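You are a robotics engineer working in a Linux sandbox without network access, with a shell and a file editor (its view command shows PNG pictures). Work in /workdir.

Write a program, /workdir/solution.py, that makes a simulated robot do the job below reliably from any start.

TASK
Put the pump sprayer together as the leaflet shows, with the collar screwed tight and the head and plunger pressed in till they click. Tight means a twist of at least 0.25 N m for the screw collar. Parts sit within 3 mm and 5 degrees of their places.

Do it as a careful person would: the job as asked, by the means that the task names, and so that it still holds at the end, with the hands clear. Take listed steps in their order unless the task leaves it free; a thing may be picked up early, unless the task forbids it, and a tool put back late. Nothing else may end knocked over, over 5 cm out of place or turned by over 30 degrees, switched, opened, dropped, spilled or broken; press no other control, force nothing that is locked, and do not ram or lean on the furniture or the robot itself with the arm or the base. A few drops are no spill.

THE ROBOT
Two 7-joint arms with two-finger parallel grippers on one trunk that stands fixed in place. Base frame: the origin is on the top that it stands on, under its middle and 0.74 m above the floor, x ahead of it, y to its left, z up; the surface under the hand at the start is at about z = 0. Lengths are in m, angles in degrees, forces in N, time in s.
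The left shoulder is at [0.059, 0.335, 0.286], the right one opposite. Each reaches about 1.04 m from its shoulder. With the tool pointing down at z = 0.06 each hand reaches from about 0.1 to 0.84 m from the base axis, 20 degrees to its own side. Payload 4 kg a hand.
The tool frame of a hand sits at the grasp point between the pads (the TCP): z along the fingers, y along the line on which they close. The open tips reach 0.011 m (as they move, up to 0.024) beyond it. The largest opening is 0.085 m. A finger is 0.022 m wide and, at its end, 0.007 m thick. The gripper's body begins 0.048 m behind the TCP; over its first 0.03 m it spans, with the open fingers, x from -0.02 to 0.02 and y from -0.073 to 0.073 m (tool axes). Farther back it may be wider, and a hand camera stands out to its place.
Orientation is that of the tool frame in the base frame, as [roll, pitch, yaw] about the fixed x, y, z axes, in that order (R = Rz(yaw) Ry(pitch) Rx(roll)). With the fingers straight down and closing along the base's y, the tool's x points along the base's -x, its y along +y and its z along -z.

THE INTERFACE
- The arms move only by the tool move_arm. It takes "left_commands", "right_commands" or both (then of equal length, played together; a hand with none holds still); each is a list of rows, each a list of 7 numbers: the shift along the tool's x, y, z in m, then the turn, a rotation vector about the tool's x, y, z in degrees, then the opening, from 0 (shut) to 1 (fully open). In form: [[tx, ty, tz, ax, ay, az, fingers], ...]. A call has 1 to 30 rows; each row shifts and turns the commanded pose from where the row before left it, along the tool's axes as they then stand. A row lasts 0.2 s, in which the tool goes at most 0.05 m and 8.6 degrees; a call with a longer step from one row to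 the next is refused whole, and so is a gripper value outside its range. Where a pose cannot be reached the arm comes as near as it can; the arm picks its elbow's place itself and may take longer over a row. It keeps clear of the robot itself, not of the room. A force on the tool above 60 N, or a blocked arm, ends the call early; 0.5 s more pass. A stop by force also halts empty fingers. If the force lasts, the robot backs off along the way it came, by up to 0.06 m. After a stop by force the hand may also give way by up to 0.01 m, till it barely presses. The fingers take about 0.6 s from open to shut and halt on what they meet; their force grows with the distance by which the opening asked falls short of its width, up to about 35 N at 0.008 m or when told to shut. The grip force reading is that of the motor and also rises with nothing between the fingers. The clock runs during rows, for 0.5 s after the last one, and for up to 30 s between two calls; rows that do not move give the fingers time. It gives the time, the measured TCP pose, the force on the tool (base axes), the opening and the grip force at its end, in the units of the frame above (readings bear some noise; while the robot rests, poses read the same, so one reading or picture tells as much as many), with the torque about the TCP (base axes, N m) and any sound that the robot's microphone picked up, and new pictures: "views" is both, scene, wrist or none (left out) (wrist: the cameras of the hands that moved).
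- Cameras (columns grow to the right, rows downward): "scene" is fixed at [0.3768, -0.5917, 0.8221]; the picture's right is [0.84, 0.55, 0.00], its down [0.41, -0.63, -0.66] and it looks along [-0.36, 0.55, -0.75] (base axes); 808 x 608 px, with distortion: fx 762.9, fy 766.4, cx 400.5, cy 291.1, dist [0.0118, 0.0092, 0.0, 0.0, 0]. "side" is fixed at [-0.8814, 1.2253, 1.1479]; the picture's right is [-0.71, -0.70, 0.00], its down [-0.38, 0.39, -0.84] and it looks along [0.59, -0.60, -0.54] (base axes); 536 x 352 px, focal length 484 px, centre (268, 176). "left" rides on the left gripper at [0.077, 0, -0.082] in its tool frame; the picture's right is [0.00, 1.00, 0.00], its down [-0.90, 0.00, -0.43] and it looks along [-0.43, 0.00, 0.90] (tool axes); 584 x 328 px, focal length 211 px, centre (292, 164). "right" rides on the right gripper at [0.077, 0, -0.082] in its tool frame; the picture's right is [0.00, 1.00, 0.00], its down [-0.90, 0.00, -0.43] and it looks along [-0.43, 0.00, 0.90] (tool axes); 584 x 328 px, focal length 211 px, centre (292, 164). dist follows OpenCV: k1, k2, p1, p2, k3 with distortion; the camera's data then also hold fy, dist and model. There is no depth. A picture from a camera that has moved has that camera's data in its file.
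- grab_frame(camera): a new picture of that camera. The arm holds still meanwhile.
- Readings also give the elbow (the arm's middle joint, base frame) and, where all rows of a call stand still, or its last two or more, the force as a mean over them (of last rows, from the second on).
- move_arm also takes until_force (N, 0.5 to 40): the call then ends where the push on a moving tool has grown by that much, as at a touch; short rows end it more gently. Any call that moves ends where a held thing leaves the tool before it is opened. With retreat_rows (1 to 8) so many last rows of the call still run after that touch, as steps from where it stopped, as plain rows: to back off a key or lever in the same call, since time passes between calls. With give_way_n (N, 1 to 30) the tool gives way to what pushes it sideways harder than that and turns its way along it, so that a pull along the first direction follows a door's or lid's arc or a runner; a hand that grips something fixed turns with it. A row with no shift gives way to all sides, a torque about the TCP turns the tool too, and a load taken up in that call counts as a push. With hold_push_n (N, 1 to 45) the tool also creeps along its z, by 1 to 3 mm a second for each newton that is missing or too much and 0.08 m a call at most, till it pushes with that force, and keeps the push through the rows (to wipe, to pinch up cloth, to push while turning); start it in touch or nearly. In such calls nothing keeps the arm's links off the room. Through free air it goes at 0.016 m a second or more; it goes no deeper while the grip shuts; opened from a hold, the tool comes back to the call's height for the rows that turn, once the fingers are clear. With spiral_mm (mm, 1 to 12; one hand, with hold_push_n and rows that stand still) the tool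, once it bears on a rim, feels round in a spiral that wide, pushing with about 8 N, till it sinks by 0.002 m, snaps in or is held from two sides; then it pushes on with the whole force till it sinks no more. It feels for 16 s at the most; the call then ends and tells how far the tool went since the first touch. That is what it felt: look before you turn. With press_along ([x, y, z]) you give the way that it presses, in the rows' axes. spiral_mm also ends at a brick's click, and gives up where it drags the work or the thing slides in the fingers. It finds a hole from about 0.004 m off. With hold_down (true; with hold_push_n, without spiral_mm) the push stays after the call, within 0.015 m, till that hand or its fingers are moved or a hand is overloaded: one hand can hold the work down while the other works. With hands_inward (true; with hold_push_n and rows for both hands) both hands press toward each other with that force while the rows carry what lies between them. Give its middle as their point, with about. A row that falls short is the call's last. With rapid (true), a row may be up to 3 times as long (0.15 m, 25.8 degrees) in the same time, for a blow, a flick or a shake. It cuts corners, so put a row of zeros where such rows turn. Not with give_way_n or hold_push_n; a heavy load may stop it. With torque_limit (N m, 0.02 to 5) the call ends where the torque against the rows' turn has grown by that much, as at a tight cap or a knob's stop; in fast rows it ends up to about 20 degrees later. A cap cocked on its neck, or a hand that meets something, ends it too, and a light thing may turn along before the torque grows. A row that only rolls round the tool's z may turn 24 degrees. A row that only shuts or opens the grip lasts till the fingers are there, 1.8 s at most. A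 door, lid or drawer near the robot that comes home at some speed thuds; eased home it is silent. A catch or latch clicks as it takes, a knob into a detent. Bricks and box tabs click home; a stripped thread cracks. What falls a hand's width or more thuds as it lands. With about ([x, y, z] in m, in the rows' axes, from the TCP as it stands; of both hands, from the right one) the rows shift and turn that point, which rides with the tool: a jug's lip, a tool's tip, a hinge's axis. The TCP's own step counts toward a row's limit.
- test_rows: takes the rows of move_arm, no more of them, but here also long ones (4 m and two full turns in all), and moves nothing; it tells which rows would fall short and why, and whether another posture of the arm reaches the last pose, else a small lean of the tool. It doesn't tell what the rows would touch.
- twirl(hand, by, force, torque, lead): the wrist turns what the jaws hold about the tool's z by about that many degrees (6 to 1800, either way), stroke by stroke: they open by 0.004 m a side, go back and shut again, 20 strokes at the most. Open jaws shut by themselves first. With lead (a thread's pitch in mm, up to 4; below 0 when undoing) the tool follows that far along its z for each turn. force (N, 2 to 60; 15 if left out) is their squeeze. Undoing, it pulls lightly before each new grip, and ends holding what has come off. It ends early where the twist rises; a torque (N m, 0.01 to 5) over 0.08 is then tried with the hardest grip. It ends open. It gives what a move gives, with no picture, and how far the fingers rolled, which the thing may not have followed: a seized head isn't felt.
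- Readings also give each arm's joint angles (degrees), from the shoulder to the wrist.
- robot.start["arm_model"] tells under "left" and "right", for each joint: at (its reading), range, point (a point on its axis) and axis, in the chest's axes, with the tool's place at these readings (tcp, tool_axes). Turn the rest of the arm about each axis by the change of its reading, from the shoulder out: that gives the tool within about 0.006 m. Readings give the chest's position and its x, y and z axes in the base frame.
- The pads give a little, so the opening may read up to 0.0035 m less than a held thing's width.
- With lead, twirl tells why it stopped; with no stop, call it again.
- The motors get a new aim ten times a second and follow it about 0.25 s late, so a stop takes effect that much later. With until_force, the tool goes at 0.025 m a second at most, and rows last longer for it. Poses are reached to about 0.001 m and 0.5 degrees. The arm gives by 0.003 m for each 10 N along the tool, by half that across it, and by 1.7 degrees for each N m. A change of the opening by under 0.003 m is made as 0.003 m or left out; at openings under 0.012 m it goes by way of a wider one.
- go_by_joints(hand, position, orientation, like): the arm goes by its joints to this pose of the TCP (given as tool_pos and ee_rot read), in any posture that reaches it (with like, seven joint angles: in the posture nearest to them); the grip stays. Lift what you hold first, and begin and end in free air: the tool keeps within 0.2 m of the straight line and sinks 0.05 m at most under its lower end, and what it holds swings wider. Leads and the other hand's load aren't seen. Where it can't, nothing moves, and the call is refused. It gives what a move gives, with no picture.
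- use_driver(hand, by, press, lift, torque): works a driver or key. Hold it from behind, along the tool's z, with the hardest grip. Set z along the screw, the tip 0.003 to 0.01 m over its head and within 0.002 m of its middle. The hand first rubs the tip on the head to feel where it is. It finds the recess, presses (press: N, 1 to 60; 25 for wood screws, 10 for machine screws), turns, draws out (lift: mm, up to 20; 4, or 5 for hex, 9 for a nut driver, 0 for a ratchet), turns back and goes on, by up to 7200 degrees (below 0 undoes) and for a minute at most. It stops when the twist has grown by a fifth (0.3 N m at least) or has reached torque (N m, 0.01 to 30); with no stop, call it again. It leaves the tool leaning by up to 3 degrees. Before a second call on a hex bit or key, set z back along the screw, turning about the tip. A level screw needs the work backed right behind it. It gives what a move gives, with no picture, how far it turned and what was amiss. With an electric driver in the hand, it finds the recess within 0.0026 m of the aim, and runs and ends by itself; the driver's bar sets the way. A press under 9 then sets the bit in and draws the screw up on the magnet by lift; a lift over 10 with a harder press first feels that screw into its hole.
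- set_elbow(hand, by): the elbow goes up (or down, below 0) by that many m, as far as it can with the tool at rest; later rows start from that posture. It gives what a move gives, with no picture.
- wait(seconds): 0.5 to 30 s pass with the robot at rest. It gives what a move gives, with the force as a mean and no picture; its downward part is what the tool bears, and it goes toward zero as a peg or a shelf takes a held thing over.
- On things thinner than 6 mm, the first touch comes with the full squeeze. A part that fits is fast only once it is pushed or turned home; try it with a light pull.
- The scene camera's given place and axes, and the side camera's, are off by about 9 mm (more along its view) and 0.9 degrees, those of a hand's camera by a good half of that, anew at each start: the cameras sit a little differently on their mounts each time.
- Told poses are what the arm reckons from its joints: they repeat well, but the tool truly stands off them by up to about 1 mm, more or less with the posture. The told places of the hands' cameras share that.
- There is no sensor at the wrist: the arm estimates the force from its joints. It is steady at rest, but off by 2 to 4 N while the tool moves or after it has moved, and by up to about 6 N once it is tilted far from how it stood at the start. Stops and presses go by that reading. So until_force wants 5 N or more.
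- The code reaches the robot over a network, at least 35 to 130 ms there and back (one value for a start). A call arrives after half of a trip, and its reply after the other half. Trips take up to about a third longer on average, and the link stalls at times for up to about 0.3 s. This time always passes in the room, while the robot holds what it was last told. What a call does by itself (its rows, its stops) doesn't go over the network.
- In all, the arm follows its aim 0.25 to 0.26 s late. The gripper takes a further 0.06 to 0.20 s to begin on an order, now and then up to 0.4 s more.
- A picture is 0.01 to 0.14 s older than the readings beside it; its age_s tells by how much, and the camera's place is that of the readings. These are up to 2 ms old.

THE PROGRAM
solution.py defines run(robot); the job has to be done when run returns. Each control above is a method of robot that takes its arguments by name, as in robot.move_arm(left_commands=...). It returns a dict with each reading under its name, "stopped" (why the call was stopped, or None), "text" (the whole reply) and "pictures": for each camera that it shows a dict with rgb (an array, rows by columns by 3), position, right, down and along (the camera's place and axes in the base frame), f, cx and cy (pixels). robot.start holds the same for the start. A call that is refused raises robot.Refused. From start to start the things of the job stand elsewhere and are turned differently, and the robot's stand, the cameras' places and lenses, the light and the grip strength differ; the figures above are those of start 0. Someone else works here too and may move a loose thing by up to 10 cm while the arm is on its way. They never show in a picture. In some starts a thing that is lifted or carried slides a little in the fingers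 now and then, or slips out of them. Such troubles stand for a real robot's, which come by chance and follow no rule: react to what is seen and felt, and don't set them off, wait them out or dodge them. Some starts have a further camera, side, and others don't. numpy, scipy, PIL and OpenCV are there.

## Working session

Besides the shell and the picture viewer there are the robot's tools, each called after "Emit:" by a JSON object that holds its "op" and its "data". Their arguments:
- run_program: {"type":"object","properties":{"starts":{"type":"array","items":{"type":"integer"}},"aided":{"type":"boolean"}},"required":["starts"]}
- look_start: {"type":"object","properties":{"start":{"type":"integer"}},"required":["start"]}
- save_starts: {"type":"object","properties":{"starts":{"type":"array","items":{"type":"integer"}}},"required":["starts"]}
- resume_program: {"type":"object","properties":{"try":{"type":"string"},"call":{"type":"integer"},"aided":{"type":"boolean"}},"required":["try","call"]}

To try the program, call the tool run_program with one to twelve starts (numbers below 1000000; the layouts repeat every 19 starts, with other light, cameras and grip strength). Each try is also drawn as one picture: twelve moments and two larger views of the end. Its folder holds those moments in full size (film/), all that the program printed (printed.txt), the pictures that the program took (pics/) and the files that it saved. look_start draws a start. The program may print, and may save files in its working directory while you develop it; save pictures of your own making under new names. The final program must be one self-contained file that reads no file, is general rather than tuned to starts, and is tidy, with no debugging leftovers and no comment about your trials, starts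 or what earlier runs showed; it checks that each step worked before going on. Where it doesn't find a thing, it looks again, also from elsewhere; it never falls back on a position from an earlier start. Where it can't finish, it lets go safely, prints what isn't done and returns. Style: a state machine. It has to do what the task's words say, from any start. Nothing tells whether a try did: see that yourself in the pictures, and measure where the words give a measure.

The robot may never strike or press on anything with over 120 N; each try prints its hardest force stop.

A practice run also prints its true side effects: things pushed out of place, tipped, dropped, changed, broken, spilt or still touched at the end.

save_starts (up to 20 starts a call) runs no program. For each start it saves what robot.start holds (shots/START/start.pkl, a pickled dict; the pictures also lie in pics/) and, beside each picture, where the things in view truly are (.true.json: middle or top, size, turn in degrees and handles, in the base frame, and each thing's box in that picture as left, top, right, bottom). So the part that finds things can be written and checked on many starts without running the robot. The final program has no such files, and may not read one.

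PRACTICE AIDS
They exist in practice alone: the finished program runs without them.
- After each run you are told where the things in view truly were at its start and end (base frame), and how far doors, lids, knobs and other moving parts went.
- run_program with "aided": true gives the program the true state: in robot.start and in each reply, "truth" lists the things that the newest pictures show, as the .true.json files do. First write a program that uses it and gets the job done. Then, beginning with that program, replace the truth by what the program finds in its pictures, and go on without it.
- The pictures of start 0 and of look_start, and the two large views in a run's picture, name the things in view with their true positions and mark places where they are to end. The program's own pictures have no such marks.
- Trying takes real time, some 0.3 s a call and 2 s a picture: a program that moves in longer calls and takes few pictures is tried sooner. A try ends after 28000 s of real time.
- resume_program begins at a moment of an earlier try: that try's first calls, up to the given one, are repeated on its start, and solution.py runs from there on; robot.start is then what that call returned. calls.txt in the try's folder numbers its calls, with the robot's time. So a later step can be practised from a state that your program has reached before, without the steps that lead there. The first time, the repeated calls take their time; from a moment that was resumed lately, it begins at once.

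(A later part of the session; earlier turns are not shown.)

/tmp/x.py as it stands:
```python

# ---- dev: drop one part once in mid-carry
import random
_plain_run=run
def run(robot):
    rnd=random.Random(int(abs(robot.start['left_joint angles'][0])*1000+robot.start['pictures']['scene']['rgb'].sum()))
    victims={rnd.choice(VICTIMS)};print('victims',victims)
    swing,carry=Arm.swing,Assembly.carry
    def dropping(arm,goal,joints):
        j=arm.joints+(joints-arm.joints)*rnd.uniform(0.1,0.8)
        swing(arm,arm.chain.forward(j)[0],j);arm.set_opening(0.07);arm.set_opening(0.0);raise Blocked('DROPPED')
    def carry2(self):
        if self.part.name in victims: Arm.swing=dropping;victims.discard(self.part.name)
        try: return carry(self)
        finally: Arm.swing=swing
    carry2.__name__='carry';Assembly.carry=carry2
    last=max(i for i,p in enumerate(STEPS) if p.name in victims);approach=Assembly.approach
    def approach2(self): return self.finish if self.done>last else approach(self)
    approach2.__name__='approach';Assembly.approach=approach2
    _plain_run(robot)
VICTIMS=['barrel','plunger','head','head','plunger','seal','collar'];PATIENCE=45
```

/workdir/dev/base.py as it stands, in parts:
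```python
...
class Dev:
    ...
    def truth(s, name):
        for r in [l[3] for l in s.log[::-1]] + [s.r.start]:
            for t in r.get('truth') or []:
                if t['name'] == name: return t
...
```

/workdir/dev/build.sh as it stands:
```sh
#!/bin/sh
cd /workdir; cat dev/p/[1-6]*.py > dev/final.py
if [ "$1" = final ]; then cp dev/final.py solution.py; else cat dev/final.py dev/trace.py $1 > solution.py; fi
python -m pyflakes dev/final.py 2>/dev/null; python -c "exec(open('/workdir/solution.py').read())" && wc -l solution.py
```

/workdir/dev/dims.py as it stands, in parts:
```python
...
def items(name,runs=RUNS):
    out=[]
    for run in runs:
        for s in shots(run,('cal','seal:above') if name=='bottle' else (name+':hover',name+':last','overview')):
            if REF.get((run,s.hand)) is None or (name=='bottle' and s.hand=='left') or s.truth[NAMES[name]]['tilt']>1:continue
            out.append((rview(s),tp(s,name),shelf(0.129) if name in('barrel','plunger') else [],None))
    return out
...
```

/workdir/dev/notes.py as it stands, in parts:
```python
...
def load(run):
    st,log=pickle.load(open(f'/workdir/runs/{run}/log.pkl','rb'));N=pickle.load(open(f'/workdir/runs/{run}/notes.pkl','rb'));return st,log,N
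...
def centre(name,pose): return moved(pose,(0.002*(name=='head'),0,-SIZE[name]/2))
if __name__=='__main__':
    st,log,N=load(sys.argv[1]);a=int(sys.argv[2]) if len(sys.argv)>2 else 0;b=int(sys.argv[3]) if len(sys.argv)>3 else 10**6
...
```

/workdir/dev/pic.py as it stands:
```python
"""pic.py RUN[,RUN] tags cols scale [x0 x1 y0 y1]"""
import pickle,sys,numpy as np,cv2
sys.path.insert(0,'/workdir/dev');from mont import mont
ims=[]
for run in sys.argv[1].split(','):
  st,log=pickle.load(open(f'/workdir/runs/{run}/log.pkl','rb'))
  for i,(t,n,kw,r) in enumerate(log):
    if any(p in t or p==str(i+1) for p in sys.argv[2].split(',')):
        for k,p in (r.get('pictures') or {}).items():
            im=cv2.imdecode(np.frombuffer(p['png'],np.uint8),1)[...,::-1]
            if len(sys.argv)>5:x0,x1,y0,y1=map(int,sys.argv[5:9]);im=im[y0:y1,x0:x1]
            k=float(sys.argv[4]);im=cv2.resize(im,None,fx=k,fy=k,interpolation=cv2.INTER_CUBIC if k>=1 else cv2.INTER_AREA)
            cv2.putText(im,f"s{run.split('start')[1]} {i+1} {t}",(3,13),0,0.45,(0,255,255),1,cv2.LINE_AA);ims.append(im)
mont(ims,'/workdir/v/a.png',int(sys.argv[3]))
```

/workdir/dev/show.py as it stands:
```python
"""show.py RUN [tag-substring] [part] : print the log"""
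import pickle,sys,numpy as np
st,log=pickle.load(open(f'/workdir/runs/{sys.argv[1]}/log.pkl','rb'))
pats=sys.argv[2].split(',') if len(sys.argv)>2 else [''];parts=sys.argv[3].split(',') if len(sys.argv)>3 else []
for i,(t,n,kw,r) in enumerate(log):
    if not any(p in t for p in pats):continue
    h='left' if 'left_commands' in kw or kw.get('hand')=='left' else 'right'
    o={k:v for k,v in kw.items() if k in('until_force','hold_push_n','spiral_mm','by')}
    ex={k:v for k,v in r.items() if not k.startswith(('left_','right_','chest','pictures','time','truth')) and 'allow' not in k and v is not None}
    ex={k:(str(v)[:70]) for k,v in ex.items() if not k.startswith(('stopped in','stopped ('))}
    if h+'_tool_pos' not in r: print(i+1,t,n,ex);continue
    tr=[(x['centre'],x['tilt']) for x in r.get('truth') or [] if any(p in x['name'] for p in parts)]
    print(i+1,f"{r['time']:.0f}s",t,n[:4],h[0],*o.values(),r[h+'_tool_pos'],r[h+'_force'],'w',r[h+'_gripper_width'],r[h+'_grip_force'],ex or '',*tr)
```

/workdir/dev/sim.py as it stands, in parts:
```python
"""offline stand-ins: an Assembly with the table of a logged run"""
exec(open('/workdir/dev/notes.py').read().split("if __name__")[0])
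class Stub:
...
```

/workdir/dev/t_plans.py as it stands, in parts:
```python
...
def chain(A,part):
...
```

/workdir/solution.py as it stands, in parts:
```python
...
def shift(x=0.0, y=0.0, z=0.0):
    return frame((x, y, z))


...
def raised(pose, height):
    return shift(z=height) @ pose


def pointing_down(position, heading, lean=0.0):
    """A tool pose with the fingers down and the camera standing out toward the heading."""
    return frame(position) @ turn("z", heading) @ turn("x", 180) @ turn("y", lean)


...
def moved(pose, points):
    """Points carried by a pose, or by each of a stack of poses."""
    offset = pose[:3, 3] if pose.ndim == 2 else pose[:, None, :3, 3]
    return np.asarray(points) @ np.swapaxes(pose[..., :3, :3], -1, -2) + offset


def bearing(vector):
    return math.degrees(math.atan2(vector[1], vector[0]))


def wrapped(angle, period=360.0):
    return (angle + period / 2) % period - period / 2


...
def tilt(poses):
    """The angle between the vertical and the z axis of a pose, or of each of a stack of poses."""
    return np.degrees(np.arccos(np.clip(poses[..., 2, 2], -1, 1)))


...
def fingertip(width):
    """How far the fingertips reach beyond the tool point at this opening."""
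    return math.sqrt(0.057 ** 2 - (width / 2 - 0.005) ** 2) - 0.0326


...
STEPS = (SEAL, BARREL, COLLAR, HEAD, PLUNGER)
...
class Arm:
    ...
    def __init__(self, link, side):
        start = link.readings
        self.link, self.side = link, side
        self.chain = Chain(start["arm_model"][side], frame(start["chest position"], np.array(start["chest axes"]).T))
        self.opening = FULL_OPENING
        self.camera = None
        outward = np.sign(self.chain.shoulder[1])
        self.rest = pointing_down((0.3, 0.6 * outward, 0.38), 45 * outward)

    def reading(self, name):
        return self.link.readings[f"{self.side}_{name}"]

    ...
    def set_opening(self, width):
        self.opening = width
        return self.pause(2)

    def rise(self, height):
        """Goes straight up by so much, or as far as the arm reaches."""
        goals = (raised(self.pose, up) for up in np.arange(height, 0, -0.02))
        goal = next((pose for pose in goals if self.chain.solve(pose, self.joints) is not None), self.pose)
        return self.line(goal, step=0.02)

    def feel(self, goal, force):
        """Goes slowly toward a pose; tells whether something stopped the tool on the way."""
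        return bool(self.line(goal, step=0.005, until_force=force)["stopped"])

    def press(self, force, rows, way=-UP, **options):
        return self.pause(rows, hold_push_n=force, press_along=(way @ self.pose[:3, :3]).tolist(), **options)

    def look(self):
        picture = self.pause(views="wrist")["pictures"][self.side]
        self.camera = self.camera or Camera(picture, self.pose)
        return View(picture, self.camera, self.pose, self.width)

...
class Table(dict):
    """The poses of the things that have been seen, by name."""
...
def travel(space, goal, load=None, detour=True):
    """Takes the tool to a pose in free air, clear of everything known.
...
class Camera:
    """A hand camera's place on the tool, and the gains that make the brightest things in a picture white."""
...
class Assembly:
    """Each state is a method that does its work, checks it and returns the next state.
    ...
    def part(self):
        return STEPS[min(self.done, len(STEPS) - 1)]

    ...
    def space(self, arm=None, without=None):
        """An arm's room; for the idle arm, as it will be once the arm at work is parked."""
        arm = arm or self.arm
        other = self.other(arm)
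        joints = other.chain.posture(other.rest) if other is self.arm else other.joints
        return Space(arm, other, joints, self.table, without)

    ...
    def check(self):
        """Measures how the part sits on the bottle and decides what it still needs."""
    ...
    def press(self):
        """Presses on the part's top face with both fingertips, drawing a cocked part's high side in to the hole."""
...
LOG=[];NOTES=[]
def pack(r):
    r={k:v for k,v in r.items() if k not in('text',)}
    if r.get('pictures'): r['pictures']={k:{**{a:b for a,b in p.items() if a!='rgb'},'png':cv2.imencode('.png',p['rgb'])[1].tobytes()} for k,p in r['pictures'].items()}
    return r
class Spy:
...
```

```bash
cd /workdir && export OMP_NUM_THREADS=1; python dev/notes.py 025_start208 55; python dev/show.py 025_start208 head:take,head:lift,head:carry,head:fit,head:rec head,bottle | cut -c1-330
```

```text
55 190s cpu0 r seal check est [ 0.211 -0.     0.126] t0 err [-0.2 -0.1 -1.1] t0 0.71 
58 199s cpu1 r barrel approach est [0.231 0.27  0.092] t0 err [0.5 0.2 0. ] t0 
61 202s cpu1 r barrel approach est [0.23  0.27  0.092] t0 err [ 0.4 -0.1  0. ] t0 
65 208s cpu0 r barrel take est [0.231 0.27  0.092] t0 
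66 210s cpu0 r barrel lift est [0.23  0.271 0.13 ] t0 err [ 0.3  1.7 38.1] t0 it has slipped out of the fingers
68 212s cpu0 r barrel recover est [0.231 0.27  0.092] t0 err [0.8 1.4 0. ] t0 
74 228s cpu1 r barrel search est [0.226 0.268 0.092] t0 err [-4.2 -1.1  0. ] t0 0.24 
77 237s cpu2 r barrel approach est [0.23  0.27  0.092] t0 err [0.  0.7 0. ] t0 
81 243s cpu0 r barrel take est [0.231 0.27  0.092] t0 
82 249s cpu0 r barrel lift est [0.23  0.269 0.227] t0 err [0.9 0.2 5.7] t0 
86 256s cpu1 r barrel carry est [ 0.21  -0.001  0.231] t0 err [ 0.2  0.2 -0.1] t0 0.49 
92 267s cpu0 r barrel fit est [ 0.21  -0.     0.096] t0 
97 285s cpu1 r barrel check est [ 0.21  -0.     0.094] t0 err [-0.5 -0.4 -0.5] t0 0.72 
108 321s cpu2 l collar approach est [ 0.09  -0.159  0.011] t0 err [0.7 1.1 0. ] t0 0.81 
112 327s cpu0 l collar take est [ 0.089 -0.159  0.011] t0 
113 330s cpu0 l collar lift est [ 0.089 -0.159  0.051] t0 err [ 0.2  0.7 -0.2] t0 
117 334s cpu1 l collar carry est [0.21  0.    0.208] t0 err [ 0.5  0.2 -0.5] t0 0.76 
124 344s cpu0 l collar fit est [0.21  0.001 0.139] t0 
129 361s cpu1 l collar check est [0.21  0.002 0.138] t0 err [-0.4  1.6 -0.6] t0 0.78 
137 464s cpu0 l collar tighten est [0.21  0.002 0.138] t0 
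142 480s cpu1 l collar check est [0.21  0.001 0.129] t0 err [ 0.1  1.2 -1.2] t0 0.83 
145 489s cpu1 l head approach est [ 0.25  -0.248  0.024] t0 err [ 0.3  0.5 -0.5] t0 0.97 
149 496s cpu0 l head take est [ 0.25  -0.248  0.025] t0 
150 498s cpu0 l head lift est [ 0.25  -0.247  0.074] t0 err [-0.6  0.5 49. ] t0 it has slipped out of the fingers
152 501s cpu0 l head recover est [ 0.25  -0.248  0.024] t0 err [-0.7  0.  -0.5] t0 
158 521s cpu2 l head search est [ 0.253 -0.247  0.024] t0 err [ 1.7  1.  -0.5] t0 0.04 
166 547s cpu1 l head approach est [ 0.251 -0.247  0.025] t0 err [ 0.1  0.5 -0.5] t0 0.97 
170 553s cpu0 l head take est [ 0.251 -0.248  0.025] t0 
171 556s cpu0 l head lift est [ 0.251 -0.248  0.068] t0 err [ 1.5  0.8 43. ] t0 it has slipped out of the fingers
173 558s cpu0 l head recover est [ 0.251 -0.248  0.025] t0 err [ 1.2  0.9 -0.5] t0 
179 578s cpu2 l head search est [ 0.253 -0.247  0.024] t0 err [ 2.7  2.  -0.5] t0 0.04 
187 605s cpu1 l head approach est [ 0.251 -0.248  0.024] t0 err [ 0.6  0.8 -0.5] t0 0.96 
191 610s cpu0 l head take est [ 0.251 -0.249  0.025] t0 
192 613s cpu0 l head lift est [ 0.251 -0.249  0.075] t0 err [ 0.3  0.2 -0.3] t0 
195 618s cpu1 l head carry est [0.21  0.004 0.214] t0 err [ 0.  -0.2 -0.2] t0 0.86 
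203 632s cpu0 l head fit est [0.21  0.001 0.15 ] t1 
208 649s cpu2 l head check est [0.21  0.003 0.163] t6 err [-0.2  1.3 -0.9] t6 0.79 
214 668s cpu0 l head press est [0.21  0.003 0.163] t6 
219 685s cpu2 l head check est [0.21  0.003 0.161] t6 err [ 0.   1.2 -1.7] t7 0.77 
224 701s cpu0 l head press est [0.21  0.003 0.161] t6 
229 718s cpu2 l head check est [0.21  0.003 0.161] t6 err [-0.1  1.  -1.6] t7 0.76 
232 728s cpu1 l head approach est [0.21  0.003 0.161] t6 err [-0.1  1.  -1.6] t7 0.85 
236 734s cpu0 l head take est [0.21  0.003 0.161] t6 
237 737s cpu0 l head lift est [0.21  0.003 0.211] t6 err [ 0.2  0.8 -1.5] t7 
240 740s cpu1 l head carry est [0.21  0.003 0.213] t0 err [ 0.2  0.4 -0.6] t1 0.9 
250 758s cpu0 l head fit est [ 0.212 -0.003  0.167] t1 
255 775s cpu3 l head check est [ 0.212 -0.003  0.176] t4 err [ 0.6  5.8 -4.3] t6 0.32 
263 797s cpu0 l head press est [ 0.212 -0.003  0.176] t4 
268 814s cpu3 l head check est [ 0.212 -0.003  0.176] t4 err [-4.4 20.8 -3.3] t7 0.16 it is not on the bottle
270 819s cpu0 l head recover est [ 0.212 -0.003  0.176] t4 err [-4.4 20.8 -3.3] t7 
288 955s cpu110 l head search est [ 0.212 -0.003  0.176] t4 err [-4.4 20.8 -3.3] t7 0.16 0.27 0.18 0.23 0.33 0.22 0.4 0.18 0.22 0.17 the head is nowhere to be seen
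290 987s cpu0 l head give_up est [ 0.212 -0.003  0.176] t4 err [-4.4 20.8 -3.3] t7 
291 995s cpu0 l head finish est [ 0.212 -0.003  0.176] t4 err [-4.4 20.8 -3.3] t7 
146 491s head:take move l [0.2499, -0.249, 0.0722] [-0.1, -0.5, 0.4] w 0.06 0.1  ([0.25, -0.248, 0.025], 0) ([0.21, 0.0, 0.069], 0)
147 493s head:take move l 10 [0.2502, -0.25, 0.0392] [1.0, -0.5, 0.0] w 0.06 0.0  ([0.25, -0.248, 0.025], 0) ([0.21, 0.0, 0.069], 0)
148 494s head:take move l [0.2503, -0.25, 0.0397] [0.9, -0.5, 0.0] w 0.06 0.0  ([0.25, -0.248, 0.025], 0) ([0.21, 0.0, 0.069], 0)
149 496s head:take move l [0.2503, -0.2501, 0.0396] [0.1, -1.1, -0.4] w 0.0381 27.6  ([0.25, -0.248, 0.025], 0) ([0.21, 0.0, 0.069], 0)
150 498s head:lift move l 12 [0.2504, -0.2496, 0.0891] [0.1, -1.2, -0.5] w 0.0039 3.0 {'stopped': 'stopped in row 11 (left hand): the held thing left the tool; the comma'} ([0.251, -0.248, 0.025], 0) ([0.21, 0.0, 0.069], 0)
151 500s head:recover move l [0.2504, -0.2497, 0.0893] [0.1, -1.4, -0.4] w 0.0603 0.1  ([0.251, -0.248, 0.025], 0) ([0.21, 0.0, 0.069], 0)
152 501s head:recover move l [0.2502, -0.2499, 0.1494] [1.6, -0.5, -0.2] w 0.0603 0.0  ([0.251, -0.248, 0.025], 0) ([0.21, 0.0, 0.069], 0)
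167 549s head:take move l [0.2504, -0.2494, 0.0714] [0.3, -0.9, -0.6] w 0.0603 0.1  ([0.251, -0.248, 0.025], 0) ([0.21, 0.0, 0.069], 0)
168 551s head:take move l 10 [0.2512, -0.2495, 0.0397] [-0.3, -2.0, 0.3] w 0.0603 0.0  ([0.251, -0.248, 0.025], 0) ([0.21, 0.0, 0.069], 0)
169 551s head:take move l [0.2513, -0.2496, 0.0402] [-0.2, -1.9, 0.2] w 0.0603 0.0  ([0.251, -0.248, 0.025], 0) ([0.21, 0.0, 0.069], 0)
170 553s head:take move l [0.2512, -0.2496, 0.0402] [-0.2, -1.8, 0.0] w 0.0381 27.9  ([0.251, -0.248, 0.025], 0) ([0.21, 0.0, 0.069], 0)
171 556s head:lift move l 12 [0.2515, -0.2497, 0.0837] [0.1, -0.2, -2.7] w 0.0039 3.0 {'stopped': 'stopped in row 9 (left hand): the held thing left the tool; the comman'} ([0.25, -0.249, 0.025], 0) ([0.21, 0.0, 0.069], 0)
172 557s head:recover move l [0.2515, -0.2497, 0.0837] [0.2, -0.4, -2.8] w 0.0597 0.0  ([0.25, -0.249, 0.025], 0) ([0.21, 0.0, 0.069], 0)
173 558s head:recover move l [0.2513, -0.2494, 0.1439] [0.2, -2.2, -0.6] w 0.0597 0.0  ([0.25, -0.249, 0.025], 0) ([0.21, 0.0, 0.069], 0)
188 606s head:take move l [0.2505, -0.2494, 0.0711] [1.0, -3.4, -1.0] w 0.0603 0.0  ([0.25, -0.249, 0.025], 0) ([0.21, 0.0, 0.069], 0)
189 608s head:take move l 10 [0.251, -0.2502, 0.0395] [0.7, -2.0, -0.8] w 0.0603 0.0  ([0.25, -0.249, 0.025], 0) ([0.21, 0.0, 0.069], 0)
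190 609s head:take move l [0.251, -0.2504, 0.0399] [0.7, -2.0, -0.7] w 0.0603 0.0  ([0.25, -0.249, 0.025], 0) ([0.21, 0.0, 0.069], 0)
191 610s head:take move l [0.2509, -0.2504, 0.04] [0.8, -1.6, -0.5] w 0.0381 27.9  ([0.251, -0.249, 0.025], 0) ([0.21, 0.0, 0.069], 0)
192 613s head:lift move l 12 [0.2513, -0.2505, 0.0902] [0.4, -1.0, -1.1] w 0.0381 27.7  ([0.251, -0.249, 0.075], 0) ([0.21, 0.0, 0.069], 0)
193 616s head:carry go_b l [0.2097, 0.0032, 0.269] [-0.7, -2.1, -1.6] w 0.0381 28.0  ([0.21, 0.005, 0.254], 0) ([0.21, 0.0, 0.069], 0)
194 617s head:carry move l [0.2101, 0.002, 0.229] [-1.3, -1.3, -0.1] w 0.0381 27.9  ([0.21, 0.004, 0.214], 0) ([0.21, 0.0, 0.069], 0)
195 618s head:carry move l [0.21, 0.0022, 0.2293] [-1.1, -1.4, -0.4] w 0.0381 27.7  ([0.21, 0.004, 0.214], 0) ([0.21, 0.0, 0.069], 0)
196 620s head:fit move l [0.21, 0.0024, 0.2158] [-0.5, -0.7, -0.5] w 0.0381 28.1  ([0.21, 0.004, 0.201], 3) ([0.21, 0.0, 0.069], 0)
197 620s head:fit move l 7 [0.21, 0.0018, 0.2081] [0.9, -1.6, -1.6] w 0.0381 28.0  ([0.21, 0.004, 0.193], 3) ([0.21, 0.0, 0.069], 0)
198 622s head:fit move l 7 [0.209, 0.0013, 0.1902] [-0.4, 0.5, -0.6] w 0.0381 27.7 {'stopped': 'stopped in row 6 (left hand): the force on the tool changed by as much'} ([0.209, 0.003, 0.175], 3) ([0.21, 0.0, 0.074], 0)
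199 624s head:fit move l 30.0 [0.2098, -0.0004, 0.174] [-1.8, 0.5, 20.2] w 0.0381 27.2  ([0.21, 0.002, 0.167], 5) ([0.21, 0.0, 0.069], 0)
200 627s head:fit move l 30.0 [0.2099, -0.0005, 0.1658] [-0.3, 1.8, 29.2] w 0.0375 27.5  ([0.21, 0.002, 0.164], 6) ([0.21, 0.0, 0.069], 0)
201 629s head:fit move l 30.0 [0.21, -0.0006, 0.1654] [-1.5, 1.0, 28.1] w 0.0375 27.9  ([0.21, 0.002, 0.164], 6) ([0.21, 0.0, 0.069], 0)
202 631s head:fit move l [0.2099, -0.0005, 0.1654] [0.3, -2.6, -1.6] w 0.0603 0.0  ([0.21, 0.002, 0.164], 6) ([0.21, 0.0, 0.069], 0)
203 632s head:fit move l [0.2097, 0.002, 0.2109] [-0.5, -2.1, -0.3] w 0.0603 0.0  ([0.21, 0.002, 0.164], 6) ([0.21, 0.0, 0.069], 0)
233 730s head:take move l [0.2097, 0.0003, 0.2092] [0.5, -0.4, -1.8] w 0.0603 0.0  ([0.21, 0.002, 0.163], 7) ([0.21, -0.001, 0.069], 0)
234 732s head:take move l 10 [0.2103, 0.0006, 0.1764] [-1.9, -1.4, -0.5] w 0.0603 0.2  ([0.21, 0.002, 0.163], 7) ([0.21, -0.001, 0.069], 0)
235 733s head:take move l [0.2103, 0.0005, 0.1768] [-1.9, -1.3, -0.5] w 0.0603 0.1  ([0.21, 0.002, 0.163], 7) ([0.21, -0.001, 0.069], 0)
236 734s head:take move l [0.2102, 0.0006, 0.1769] [-1.7, -1.2, -0.1] w 0.0381 27.6  ([0.21, 0.002, 0.163], 7) ([0.21, 0.0, 0.069], 0)
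237 737s head:lift move l 12 [0.2102, 0.0009, 0.227] [0.6, 0.0, -3.2] w 0.0381 27.5  ([0.21, 0.002, 0.213], 7) ([0.21, 0.0, 0.119], 0)
238 738s head:carry move l [0.2107, 0.0005, 0.2674] [1.0, 0.2, -4.5] w 0.0381 27.5  ([0.211, 0.002, 0.253], 7) ([0.211, 0.0, 0.159], 0)
239 739s head:carry go_b l [0.2103, 0.0032, 0.2289] [1.9, -1.9, -2.6] w 0.0381 27.5  ([0.21, 0.003, 0.214], 1) ([0.211, -0.009, 0.121], 6)
240 740s head:carry move l [0.2102, 0.0031, 0.229] [2.0, -1.9, -2.6] w 0.0381 28.1  ([0.21, 0.003, 0.214], 1) ([0.211, -0.009, 0.121], 6)
241 742s head:fit move l [0.2094, 0.0031, 0.2163] [1.3, -1.0, -1.7] w 0.0381 27.3  ([0.209, 0.003, 0.202], 1) ([0.21, -0.009, 0.108], 6)
242 743s head:fit move l 7 [0.2095, 0.0036, 0.208] [-0.4, -0.3, -1.9] w 0.0381 27.7  ([0.209, 0.003, 0.193], 1) ([0.21, -0.009, 0.1], 6)
243 744s head:fit move l 7 [0.2098, 0.0022, 0.1976] [-0.5, -1.5, -4.1] w 0.0381 27.5 {'stopped': 'stopped in row 5 (left hand): the force on the tool changed by as much'} ([0.21, 0.002, 0.183], 2) ([0.21, -0.008, 0.089], 5)
244 747s head:fit move l 30.0 [0.2126, -0.0024, 0.1926] [-0.3, -3.5, 26.0] w 0.0381 28.2  ([0.213, -0.004, 0.18], 4) ([0.211, -0.009, 0.086], 2)
245 749s head:fit move l 30.0 [0.212, -0.0028, 0.1903] [-0.6, -3.9, 26.7] w 0.0381 27.8  ([0.212, -0.004, 0.18], 5) ([0.211, -0.009, 0.086], 2)
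246 751s head:fit move l 30.0 [0.2121, -0.0026, 0.1886] [-0.8, -4.6, 26.5] w 0.0381 27.9  ([0.212, -0.004, 0.18], 5) ([0.211, -0.009, 0.086], 2)
247 753s head:fit move l 30.0 [0.2119, -0.0024, 0.1861] [-0.6, -4.3, 26.7] w 0.0381 28.0  ([0.212, -0.004, 0.18], 5) ([0.211, -0.009, 0.086], 2)
248 755s head:fit move l 30.0 [0.2116, -0.0029, 0.1824] [-1.6, -3.0, 25.4] w 0.0381 27.1  ([0.212, -0.005, 0.18], 5) ([0.211, -0.009, 0.086], 1)
249 757s head:fit move l [0.2117, -0.0031, 0.1825] [0.5, -0.9, -1.2] w 0.0603 0.0  ([0.211, -0.009, 0.18], 6) ([0.211, -0.012, 0.086], 0)
250 758s head:fit move l [0.21, 0.0025, 0.2273] [-0.6, -1.3, 0.8] w 0.0603 0.0  ([0.211, -0.009, 0.18], 6) ([0.211, -0.012, 0.086], 0)
269 818s head:recover move l [0.2099, 0.0013, 0.236] [-1.4, -0.8, -0.2] w 0.0603 0.1  ([0.216, -0.024, 0.179], 7) ([0.216, -0.026, 0.086], 0)
270 819s head:recover move l [0.2104, 0.001, 0.2964] [0.2, -3.3, -1.3] w 0.0603 0.2  ([0.216, -0.024, 0.179], 7) ([0.216, -0.026, 0.086], 0)
```

View /workdir/runs/025_start208/film.png

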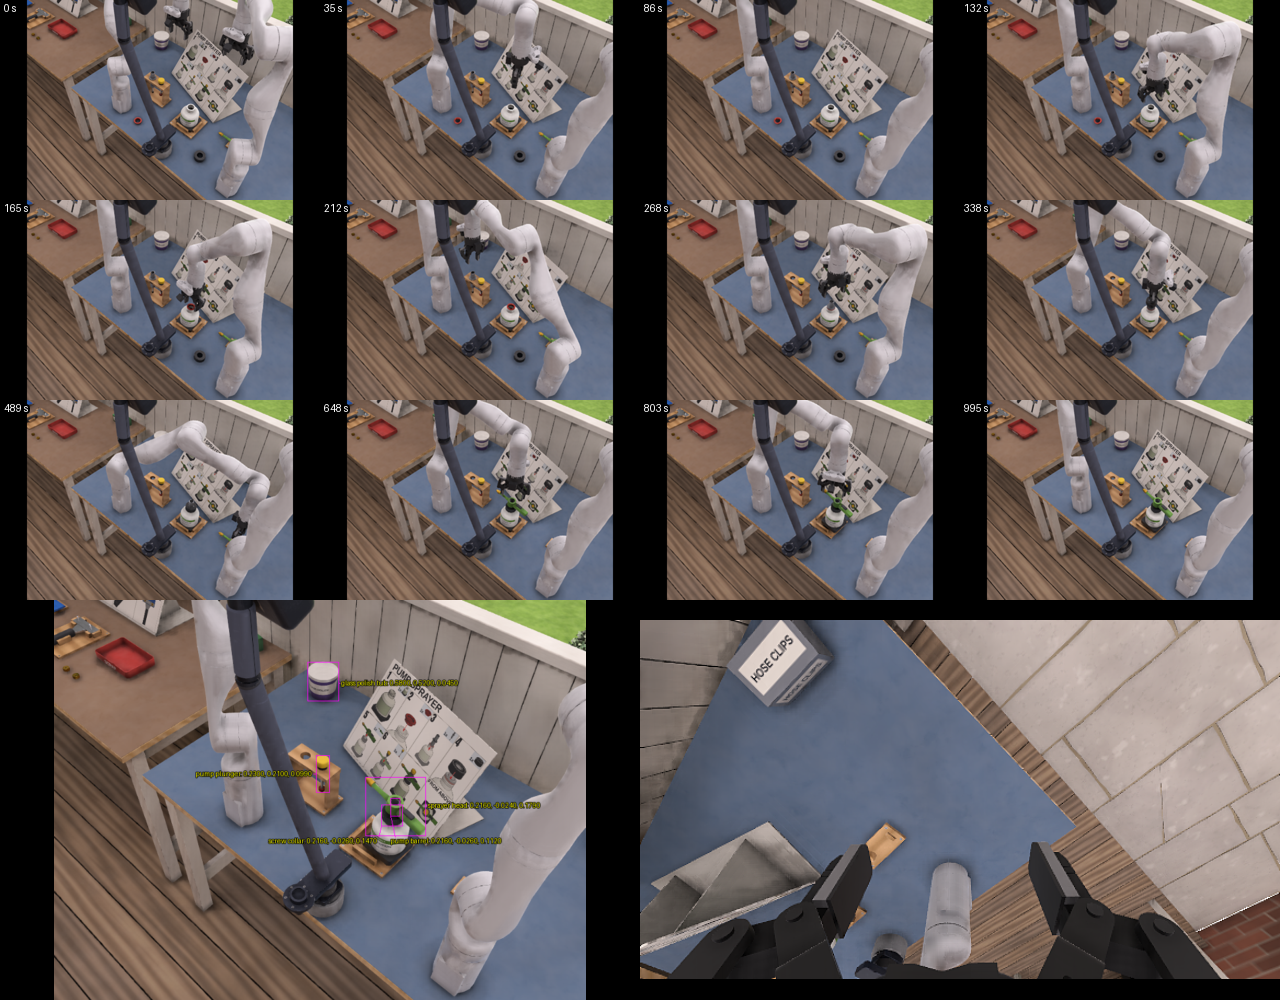

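```bash
cd /workdir && cat dev/e10.py; sed -n 195,215p runs/025_start208/calls.txt | cut -c1-150; python dev/pic.py 025_start208 195,205,208 3 1.6 130 450 40 300
```

```text
class Job:
    def __init__(s,robot):
        s.r=robot;s.link=Link(robot);s.arms=[Arm(s.link,h) for h in('left','right')];s.busy=None;s.cal=set();s.table=Table()
    def tag(s,t): s.r.tag=t
    def other(s,a): return s.arms[1-s.arms.index(a)]
    def space(s,a,without=None,parked=False):
        o=s.other(a);return Space(a,o,o.chain.posture(o.rest) if parked else o.joints,s.table,without)
    def true(s,name): return true_pose(s.r.truth[NAMES[name]],name)
    def look(s,a,t):
        old=s.r.tag;s.tag(t);r=a.pause(views='wrist');s.tag(old);return r
    def use(s,a):
        if s.busy is a:return
        s.tag('park');travel(s.space(s.other(a)),s.other(a).rest);s.busy=a
        if a in s.cal:return
        s.cal.add(a);s.tag('cal')
        if s.table.bottle is None:
            travel(s.space(a),pointing_down((0.22,0,0.36),0));s.look(a,'overview');s.table=true_table(s.r.truth.values())
        b=s.table.bottle[:3,3];h0=bearing(b-a.chain.shoulder)
        travel(s.space(a),pointing_down((b[0],b[1],0.32),h0-120));s.look(a,'cal')
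        for z,spins in((0.32,(-1,-1)),(0.2,(0,1,1))):
            for k in spins:
                if k:a.move([[0,0,0,0,0,20*k]]*6)
                else:a.line(raised(a.pose,z-a.pose[2,3]))
                s.look(a,'cal')
    def step(s,p):
        n=p.name
        while True:
            s.tag(n+':approach');place=s.table.parts[p]
            sp,g=next(grasps([s.space(a,p,True) for a in s.arms],p,place,s.table.bottle,s.busy))
            a=sp.arm
            if a is not s.busy:s.use(a);continue
            a.set_opening(opening_for(p));travel(s.space(a),raised(place@g,LOOK_HEIGHT));s.look(a,n+':hover')
            new=s.true(n);s.table.parts[p]=new
            if gap(new,place)>0.004:print(n,'moved',place[:3,3].round(3),new[:3,3].round(3));continue
            goal=new@g;print(n[:2],'l%.0f'%(math.degrees(math.asin(goal[2,0]))),end=' ')
            s.tag(n+':take');a.line(raised(goal,p.hold+p.bite+0.008),step=0.02);check_free(a.line(goal,step=0.005,until_force=10));s.look(a,n+':last')
            if gap(new,s.true(n))<0.003:break
            a.line(raised(a.pose,LOOK_HEIGHT));s.look(a,n+':gone');s.table.parts[p]=s.true(n);print('MOVED late',new[:3,3].round(3),s.true(n)[:3,3].round(3))
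        err=(np.linalg.inv(goal)@a.pose)[:3,3]
        a.set_opening(p.squeeze);grip=np.linalg.inv(a.pose)@new;grip[1,3]=0;s.look(a,n+':gripped');pass
        s.tag(n+':lift');r=a.line(raised(a.pose,p.lift),step=0.015);check_free(r);s.look(a,n+':lifted')
        g=np.linalg.inv(grip);s.tag(n+':carry');sp=s.space(a,p)
        target=best_placing(sp,p,g,s.table.bottle,a.joints[6])[1]
        load=np.c_[moved(grip,np.array(p.balls)[:,:3]),np.array(p.balls)[:,3]]
        travel(sp,raised(target,p.gates[0]+0.025)@g,load);s.look(a,n+':above')
        t=s.r.truth[NAMES[n]];exp=moved(a.pose@grip,(0,0,-t['size'][2]/2));print('in%.0f/%.0f'%(np.linalg.norm(np.array(t['centre'])-exp)*1e3,t['tilt']),end=' ')
        if np.linalg.norm(np.array(t['centre'])-exp)>0.03:raise Setback('lost')
        target[:2,3]=s.true('barrel' if STEPS.index(p)>1 else 'bottle')[:2,3]
        s.tag(n+':fit');at=lambda h:raised(target,h)@g
        a.line(at(p.gates[0]+0.012),step=0.007)
        for h in[x+0.004 for x in p.gates]+[p.seat-0.004]:
            r=a.line(at(h),step=0.005,until_force=7)
            if r['stopped']:break
        depth=lambda:(a.pose@grip)[2,3]-NECK_HEIGHT-p.seat
        pass
        if p is not SEAL and min(abs(depth()+p.seat-x) for x in p.gates)<0.003:
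            r=a.pause(3,hold_push_n=p.push or 8,spiral_mm=4,press_along=(-a.pose[2,:3]).tolist());print('SPIRAL %.1f'%(depth()*1e3),r['stopped'],r.get('heard',''),end=' ')
        if p.push:
            for i in range(4):
                if r.get('heard'):break
                r=a.pause(8,hold_push_n=p.push,press_along=(-a.pose[2,:3]).tolist());print(r.get('heard','-'),end=' ')
        s.look(a,n+':fitted');s.tag(n+':release');a.set_opening(opening_for(p));a.line(raised(a.pose,LOOK_HEIGHT),step=0.02);s.look(a,n+':inspect')
        t=s.r.truth[NAMES[n]];print(t['foot_top_z'][1],end='; ');s.table.parts[p]=s.true(n)
        if p is COLLAR:
            s.tag('tighten');c=s.true(n);g=grasp_on(p,bearing(c[:3,3]-a.chain.shoulder),0)
            travel(s.space(a,p),raised(c@g,LOOK_HEIGHT));s.look(a,'collar:again');a.line(raised(c@g,0.025),step=0.02);check_free(a.line(c@g,step=0.005,until_force=10))
            for i in range(3):
                r=s.link.call('twirl',hand=a.side,by=1500,force=25,torque=TIGHTENING,lead=THREAD_PITCH);pass
                if r['stopped'] and 'twist' in r['stopped']:break
            a.set_opening(opening_for(p));a.line(raised(a.pose,LOOK_HEIGHT),step=0.02);s.look(a,'collar:tight');s.table.parts[p]=s.true(n)
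            t=s.r.truth[NAMES[n]];print(t['foot_top_z'][1],end='; ')
    def run(s):
        for a in s.arms:a.line(raised(a.pose,max(0,0.38-a.pose[2,3])))
        s.use(s.arms[1])
        for p in STEPS:s.step(p)
        s.tag('end');travel(s.space(s.busy),s.busy.rest)
def run(robot):
    def go(r):
        try:Job(r).run()
        except (Setback,StopIteration) as e:
            print('\nFAILED',r.tag,repr(e));r.tag='after';r.wait(seconds=2);r.move_arm(left_commands=[[0]*6+[1]],right_commands=[[0]*6+[1]],views='both')
    logged(robot,go)
195 617.6 s move_arm
196 619.5 s move_arm
197 620.5 s move_arm
198 622.2 s move_arm
199 624.4 s move_arm
200 626.6 s move_arm
201 628.8 s move_arm
202 630.7 s move_arm
203 631.8 s move_arm
204 633.2 s move_arm
205 637.4 s go_by_joints
206 638.2 s move_arm
207 648.1 s go_by_joints
208 648.9 s move_arm
209 652.3 s move_arm
210 659.0 s go_by_joints
211 661.3 s move_arm
212 664.4 s move_arm
213 667.1 s move_arm
214 668.0 s move_arm
215 669.5 s move_arm
```

View /workdir/v/a.png

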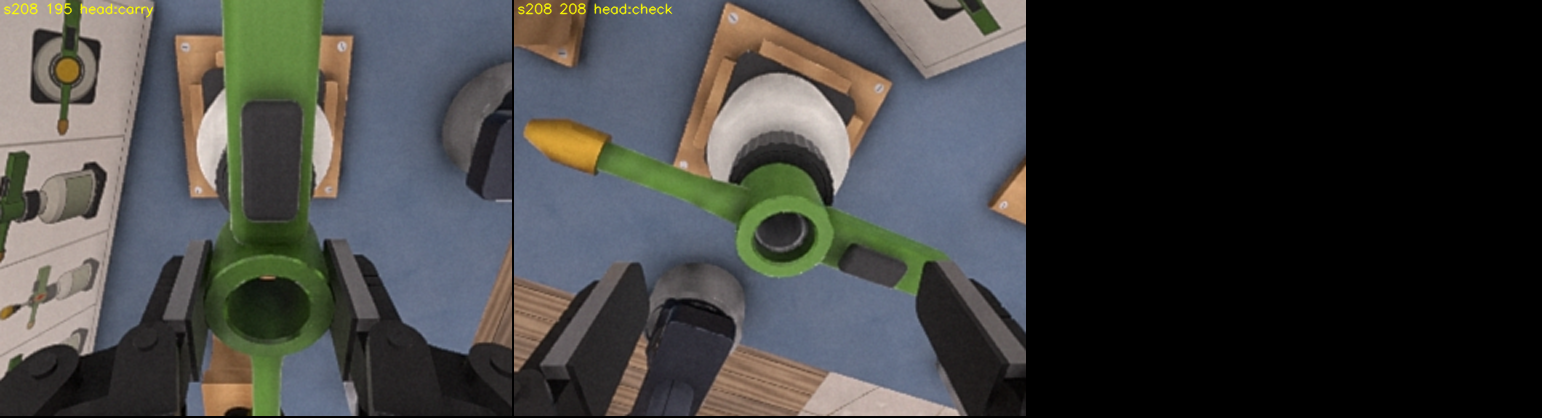

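```bash
cd /workdir && cat > dev/resume.py <<'E'
"""resume.py RUN CALL SCRIPT : solution.py that rebuilds the machine as it was after that call and runs go(A, spy)"""
exec(open('/workdir/dev/notes.py').read().split("if __name__")[0])
import base64,subprocess
run,call=sys.argv[1],int(sys.argv[2]);st,log,N=load(run)
n=[x for x in N if x['i']<=call][-1]
L=lambda v:None if v is None else np.asarray(v).tolist()
S=dict(model=st['arm_model'],table={k:L(v) for k,v in n['table'].items()},stores={k:L(v) for k,v in N[1]['table'].items()},necks={N[0]['arm']:L(N[0]['table']['bottle']),N[1]['arm']:L(N[1]['table']['bottle'])},
  arm=n['arm'],part=n['part'],grip=L(n['grip']),taken=L(n['taken']),mounts={k:L(v) for k,v in N[1]['mounts'].items()},gains={k:L(v) for k,v in N[1]['gains'].items()})
open('/tmp/x.py','w').write('\nS='+repr(S)+'''
class Spy2(Spy):
    def __getattr__(s,n):
        f=Spy.__getattr__(s,n)
        def g(**kw):
            r=f(**kw);s.truth.update({t['name']:t for t in LOG[-1][3].get('truth') or []});return r
        return g
def run(robot):
    spy=Spy2(robot);spy.truth={};spy.start={**robot.start,'arm_model':S['model']};A=Assembly(spy);M=lambda v:None if v is None else np.array(v)
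    A.table=Table({k:M(v) for k,v in S['table'].items()});A.stores={p:M(S['stores'][p.name]) for p in STEPS}
    A.arm=A.arms[S['arm']=='right'];A.done=[p.name for p in STEPS].index(S['part']);A.grip=M(S['grip']);A.taken=M(S['taken']);A.handle=A.part.handle
    A.fast={p for p in STEPS[2:A.done]}
    for a in A.arms:
        c=Camera.__new__(Camera);c.mount=c.told_mount=M(S['mounts'][a.side]);c.gains=M(S['gains'][a.side]);a.camera=c;A.necks[a]=M(S['necks'][a.side])
        a.opening=0.0 if a is A.arm and A.grip is not None else a.width
    def say(label,*names):
        print(label,A.arm.reading('tool_pos'),A.arm.reading('force'),*[(t['centre'],t['tilt']) for n in names for k,t in spy.truth.items() if n in k],A.link.sounds or '')
    try: go(A,spy,say)
    finally:
        pickle.dump((pack(spy.start),LOG),open('log.pkl','wb'));pickle.dump(NOTES,open('notes.pkl','wb'))
'''+open(sys.argv[3]).read())
subprocess.run(['/workdir/dev/build.sh','/tmp/x.py'])
E
cat > /tmp/g.py <<'E'
def go(A,spy,say):
    arm=A.arm;top=A.table['head'];print(top[:3,2].round(3),top[:3,0].round(2));arm.look();say('start','head','bottle')
    side=1 if top[2,0]>0 else -1
    spot=moved(top,(side*0.036,0,-0.005 if side>0 else 0))
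    ahead=bearing(top[:3,3]-arm.chain.shoulder);across=bearing(top[:3,0])+90
    touch=pointing_down(spot,ahead+wrapped(across-ahead,180))@shift(z=-fingertip(0))
    arm.set_opening(0.0);travel(A.space(),raised(touch,0.03));arm.feel(raised(touch,-0.005),5);say('touch','head','bottle')
    for f in (6,10,15,20,30):
        arm.press(f,5);say(f'press {f}','head','bottle')
    arm.rise(0.04);say('up','head','bottle')
    A.close_views=[];print(A.check().__name__,tilt(A.table['head']))
    A.press();say('pressed','head','bottle')
E
python dev/resume.py 025_start208 208 /tmp/g.py
```

```text
1736 solution.py
```

Emit:
{"op": "resume_program", "data": {"try": "025_start208", "call": 208, "aided": true}}

```text
start 208: the program ran to its end; ended at 693 s after 21 calls; force stops 0; side effects: none; picture: runs/026_start208/film.png
truly, at the start (base frame, m): neck seal middle [0.039, 0.197, 0.006], turned -101.0 degrees; pump barrel middle [0.23, 0.27, 0.092], turned -90.0 degrees; screw collar middle [0.089, -0.16, 0.011], turned -78.0 degrees; sprayer head middle [0.25, -0.248, 0.025], turned -90.0 degrees; pump plunger middle [0.23, 0.21, 0.099], turned -90.0 degrees; sprayer leaflet middle [0.453, 0.074, 0.133], turned -109.0 degrees; sprayer bottle middle [0.21, 0.0, 0.069], turned -90.0 degrees; glass polish tub middle [0.58, 0.52, 0.045], turned -72.0 degrees
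truly, at the end (base frame, m): neck seal middle [0.211, 0.0, 0.127], turned -133.0 degrees; pump barrel middle [0.21, 0.0, 0.095], turned -93.0 degrees; screw collar middle [0.21, -0.001, 0.13], turned -52.0 degrees; sprayer head middle [0.21, 0.002, 0.156], turned -93.0 degrees; pump plunger middle [0.23, 0.211, 0.099], turned -90.0 degrees; sprayer bottle middle [0.21, -0.001, 0.069], turned -90.0 degrees; sprayer leaflet middle [0.453, 0.074, 0.133], turned -109.0 degrees
[ 0.012 -0.103  0.995] [0.05 0.99 0.1 ]
start [0.2099, 0.0016, 0.2168] [-0.3, 0.1, 0.0] ([0.21, 0.002, 0.164], 6) ([0.21, 0.0, 0.069], 0) 
touch [0.2116, 0.0361, 0.199] [1.5, -0.3, 1.8] ([0.21, 0.002, 0.164], 6) ([0.21, 0.0, 0.069], 0) 
press 6 [0.2116, 0.0361, 0.1989] [1.2, 0.5, 5.7] ([0.21, 0.002, 0.164], 6) ([0.21, 0.0, 0.069], 0) 
press 10 [0.2117, 0.036, 0.1988] [0.7, 1.6, 10.3] ([0.21, 0.002, 0.164], 6) ([0.21, 0.0, 0.069], 0) 
press 15 [0.2118, 0.0359, 0.1988] [0.1, 2.8, 15.0] ([0.21, 0.002, 0.164], 6) ([0.21, 0.0, 0.069], 0) 
press 20 [0.2119, 0.0358, 0.1987] [-0.2, 3.9, 19.6] ([0.21, 0.002, 0.164], 6) ([0.21, 0.0, 0.069], 0) 
press 30 [0.2124, 0.0371, 0.1875] [-0.9, 8.6, 29.1] ([0.21, 0.002, 0.156], 0) ([0.211, -0.001, 0.069], 0) ['snap']
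up [0.2115, 0.0361, 0.2155] [0.4, -1.0, -1.7] ([0.21, 0.002, 0.156], 0) ([0.21, -0.001, 0.069], 0) ['snap']
approach 0.2819971387346823
pressed [0.2275, 0.2104, 0.1929] [-0.5, -2.3, -1.4] ([0.21, 0.002, 0.156], 0) ([0.21, -0.001, 0.069], 0)
```

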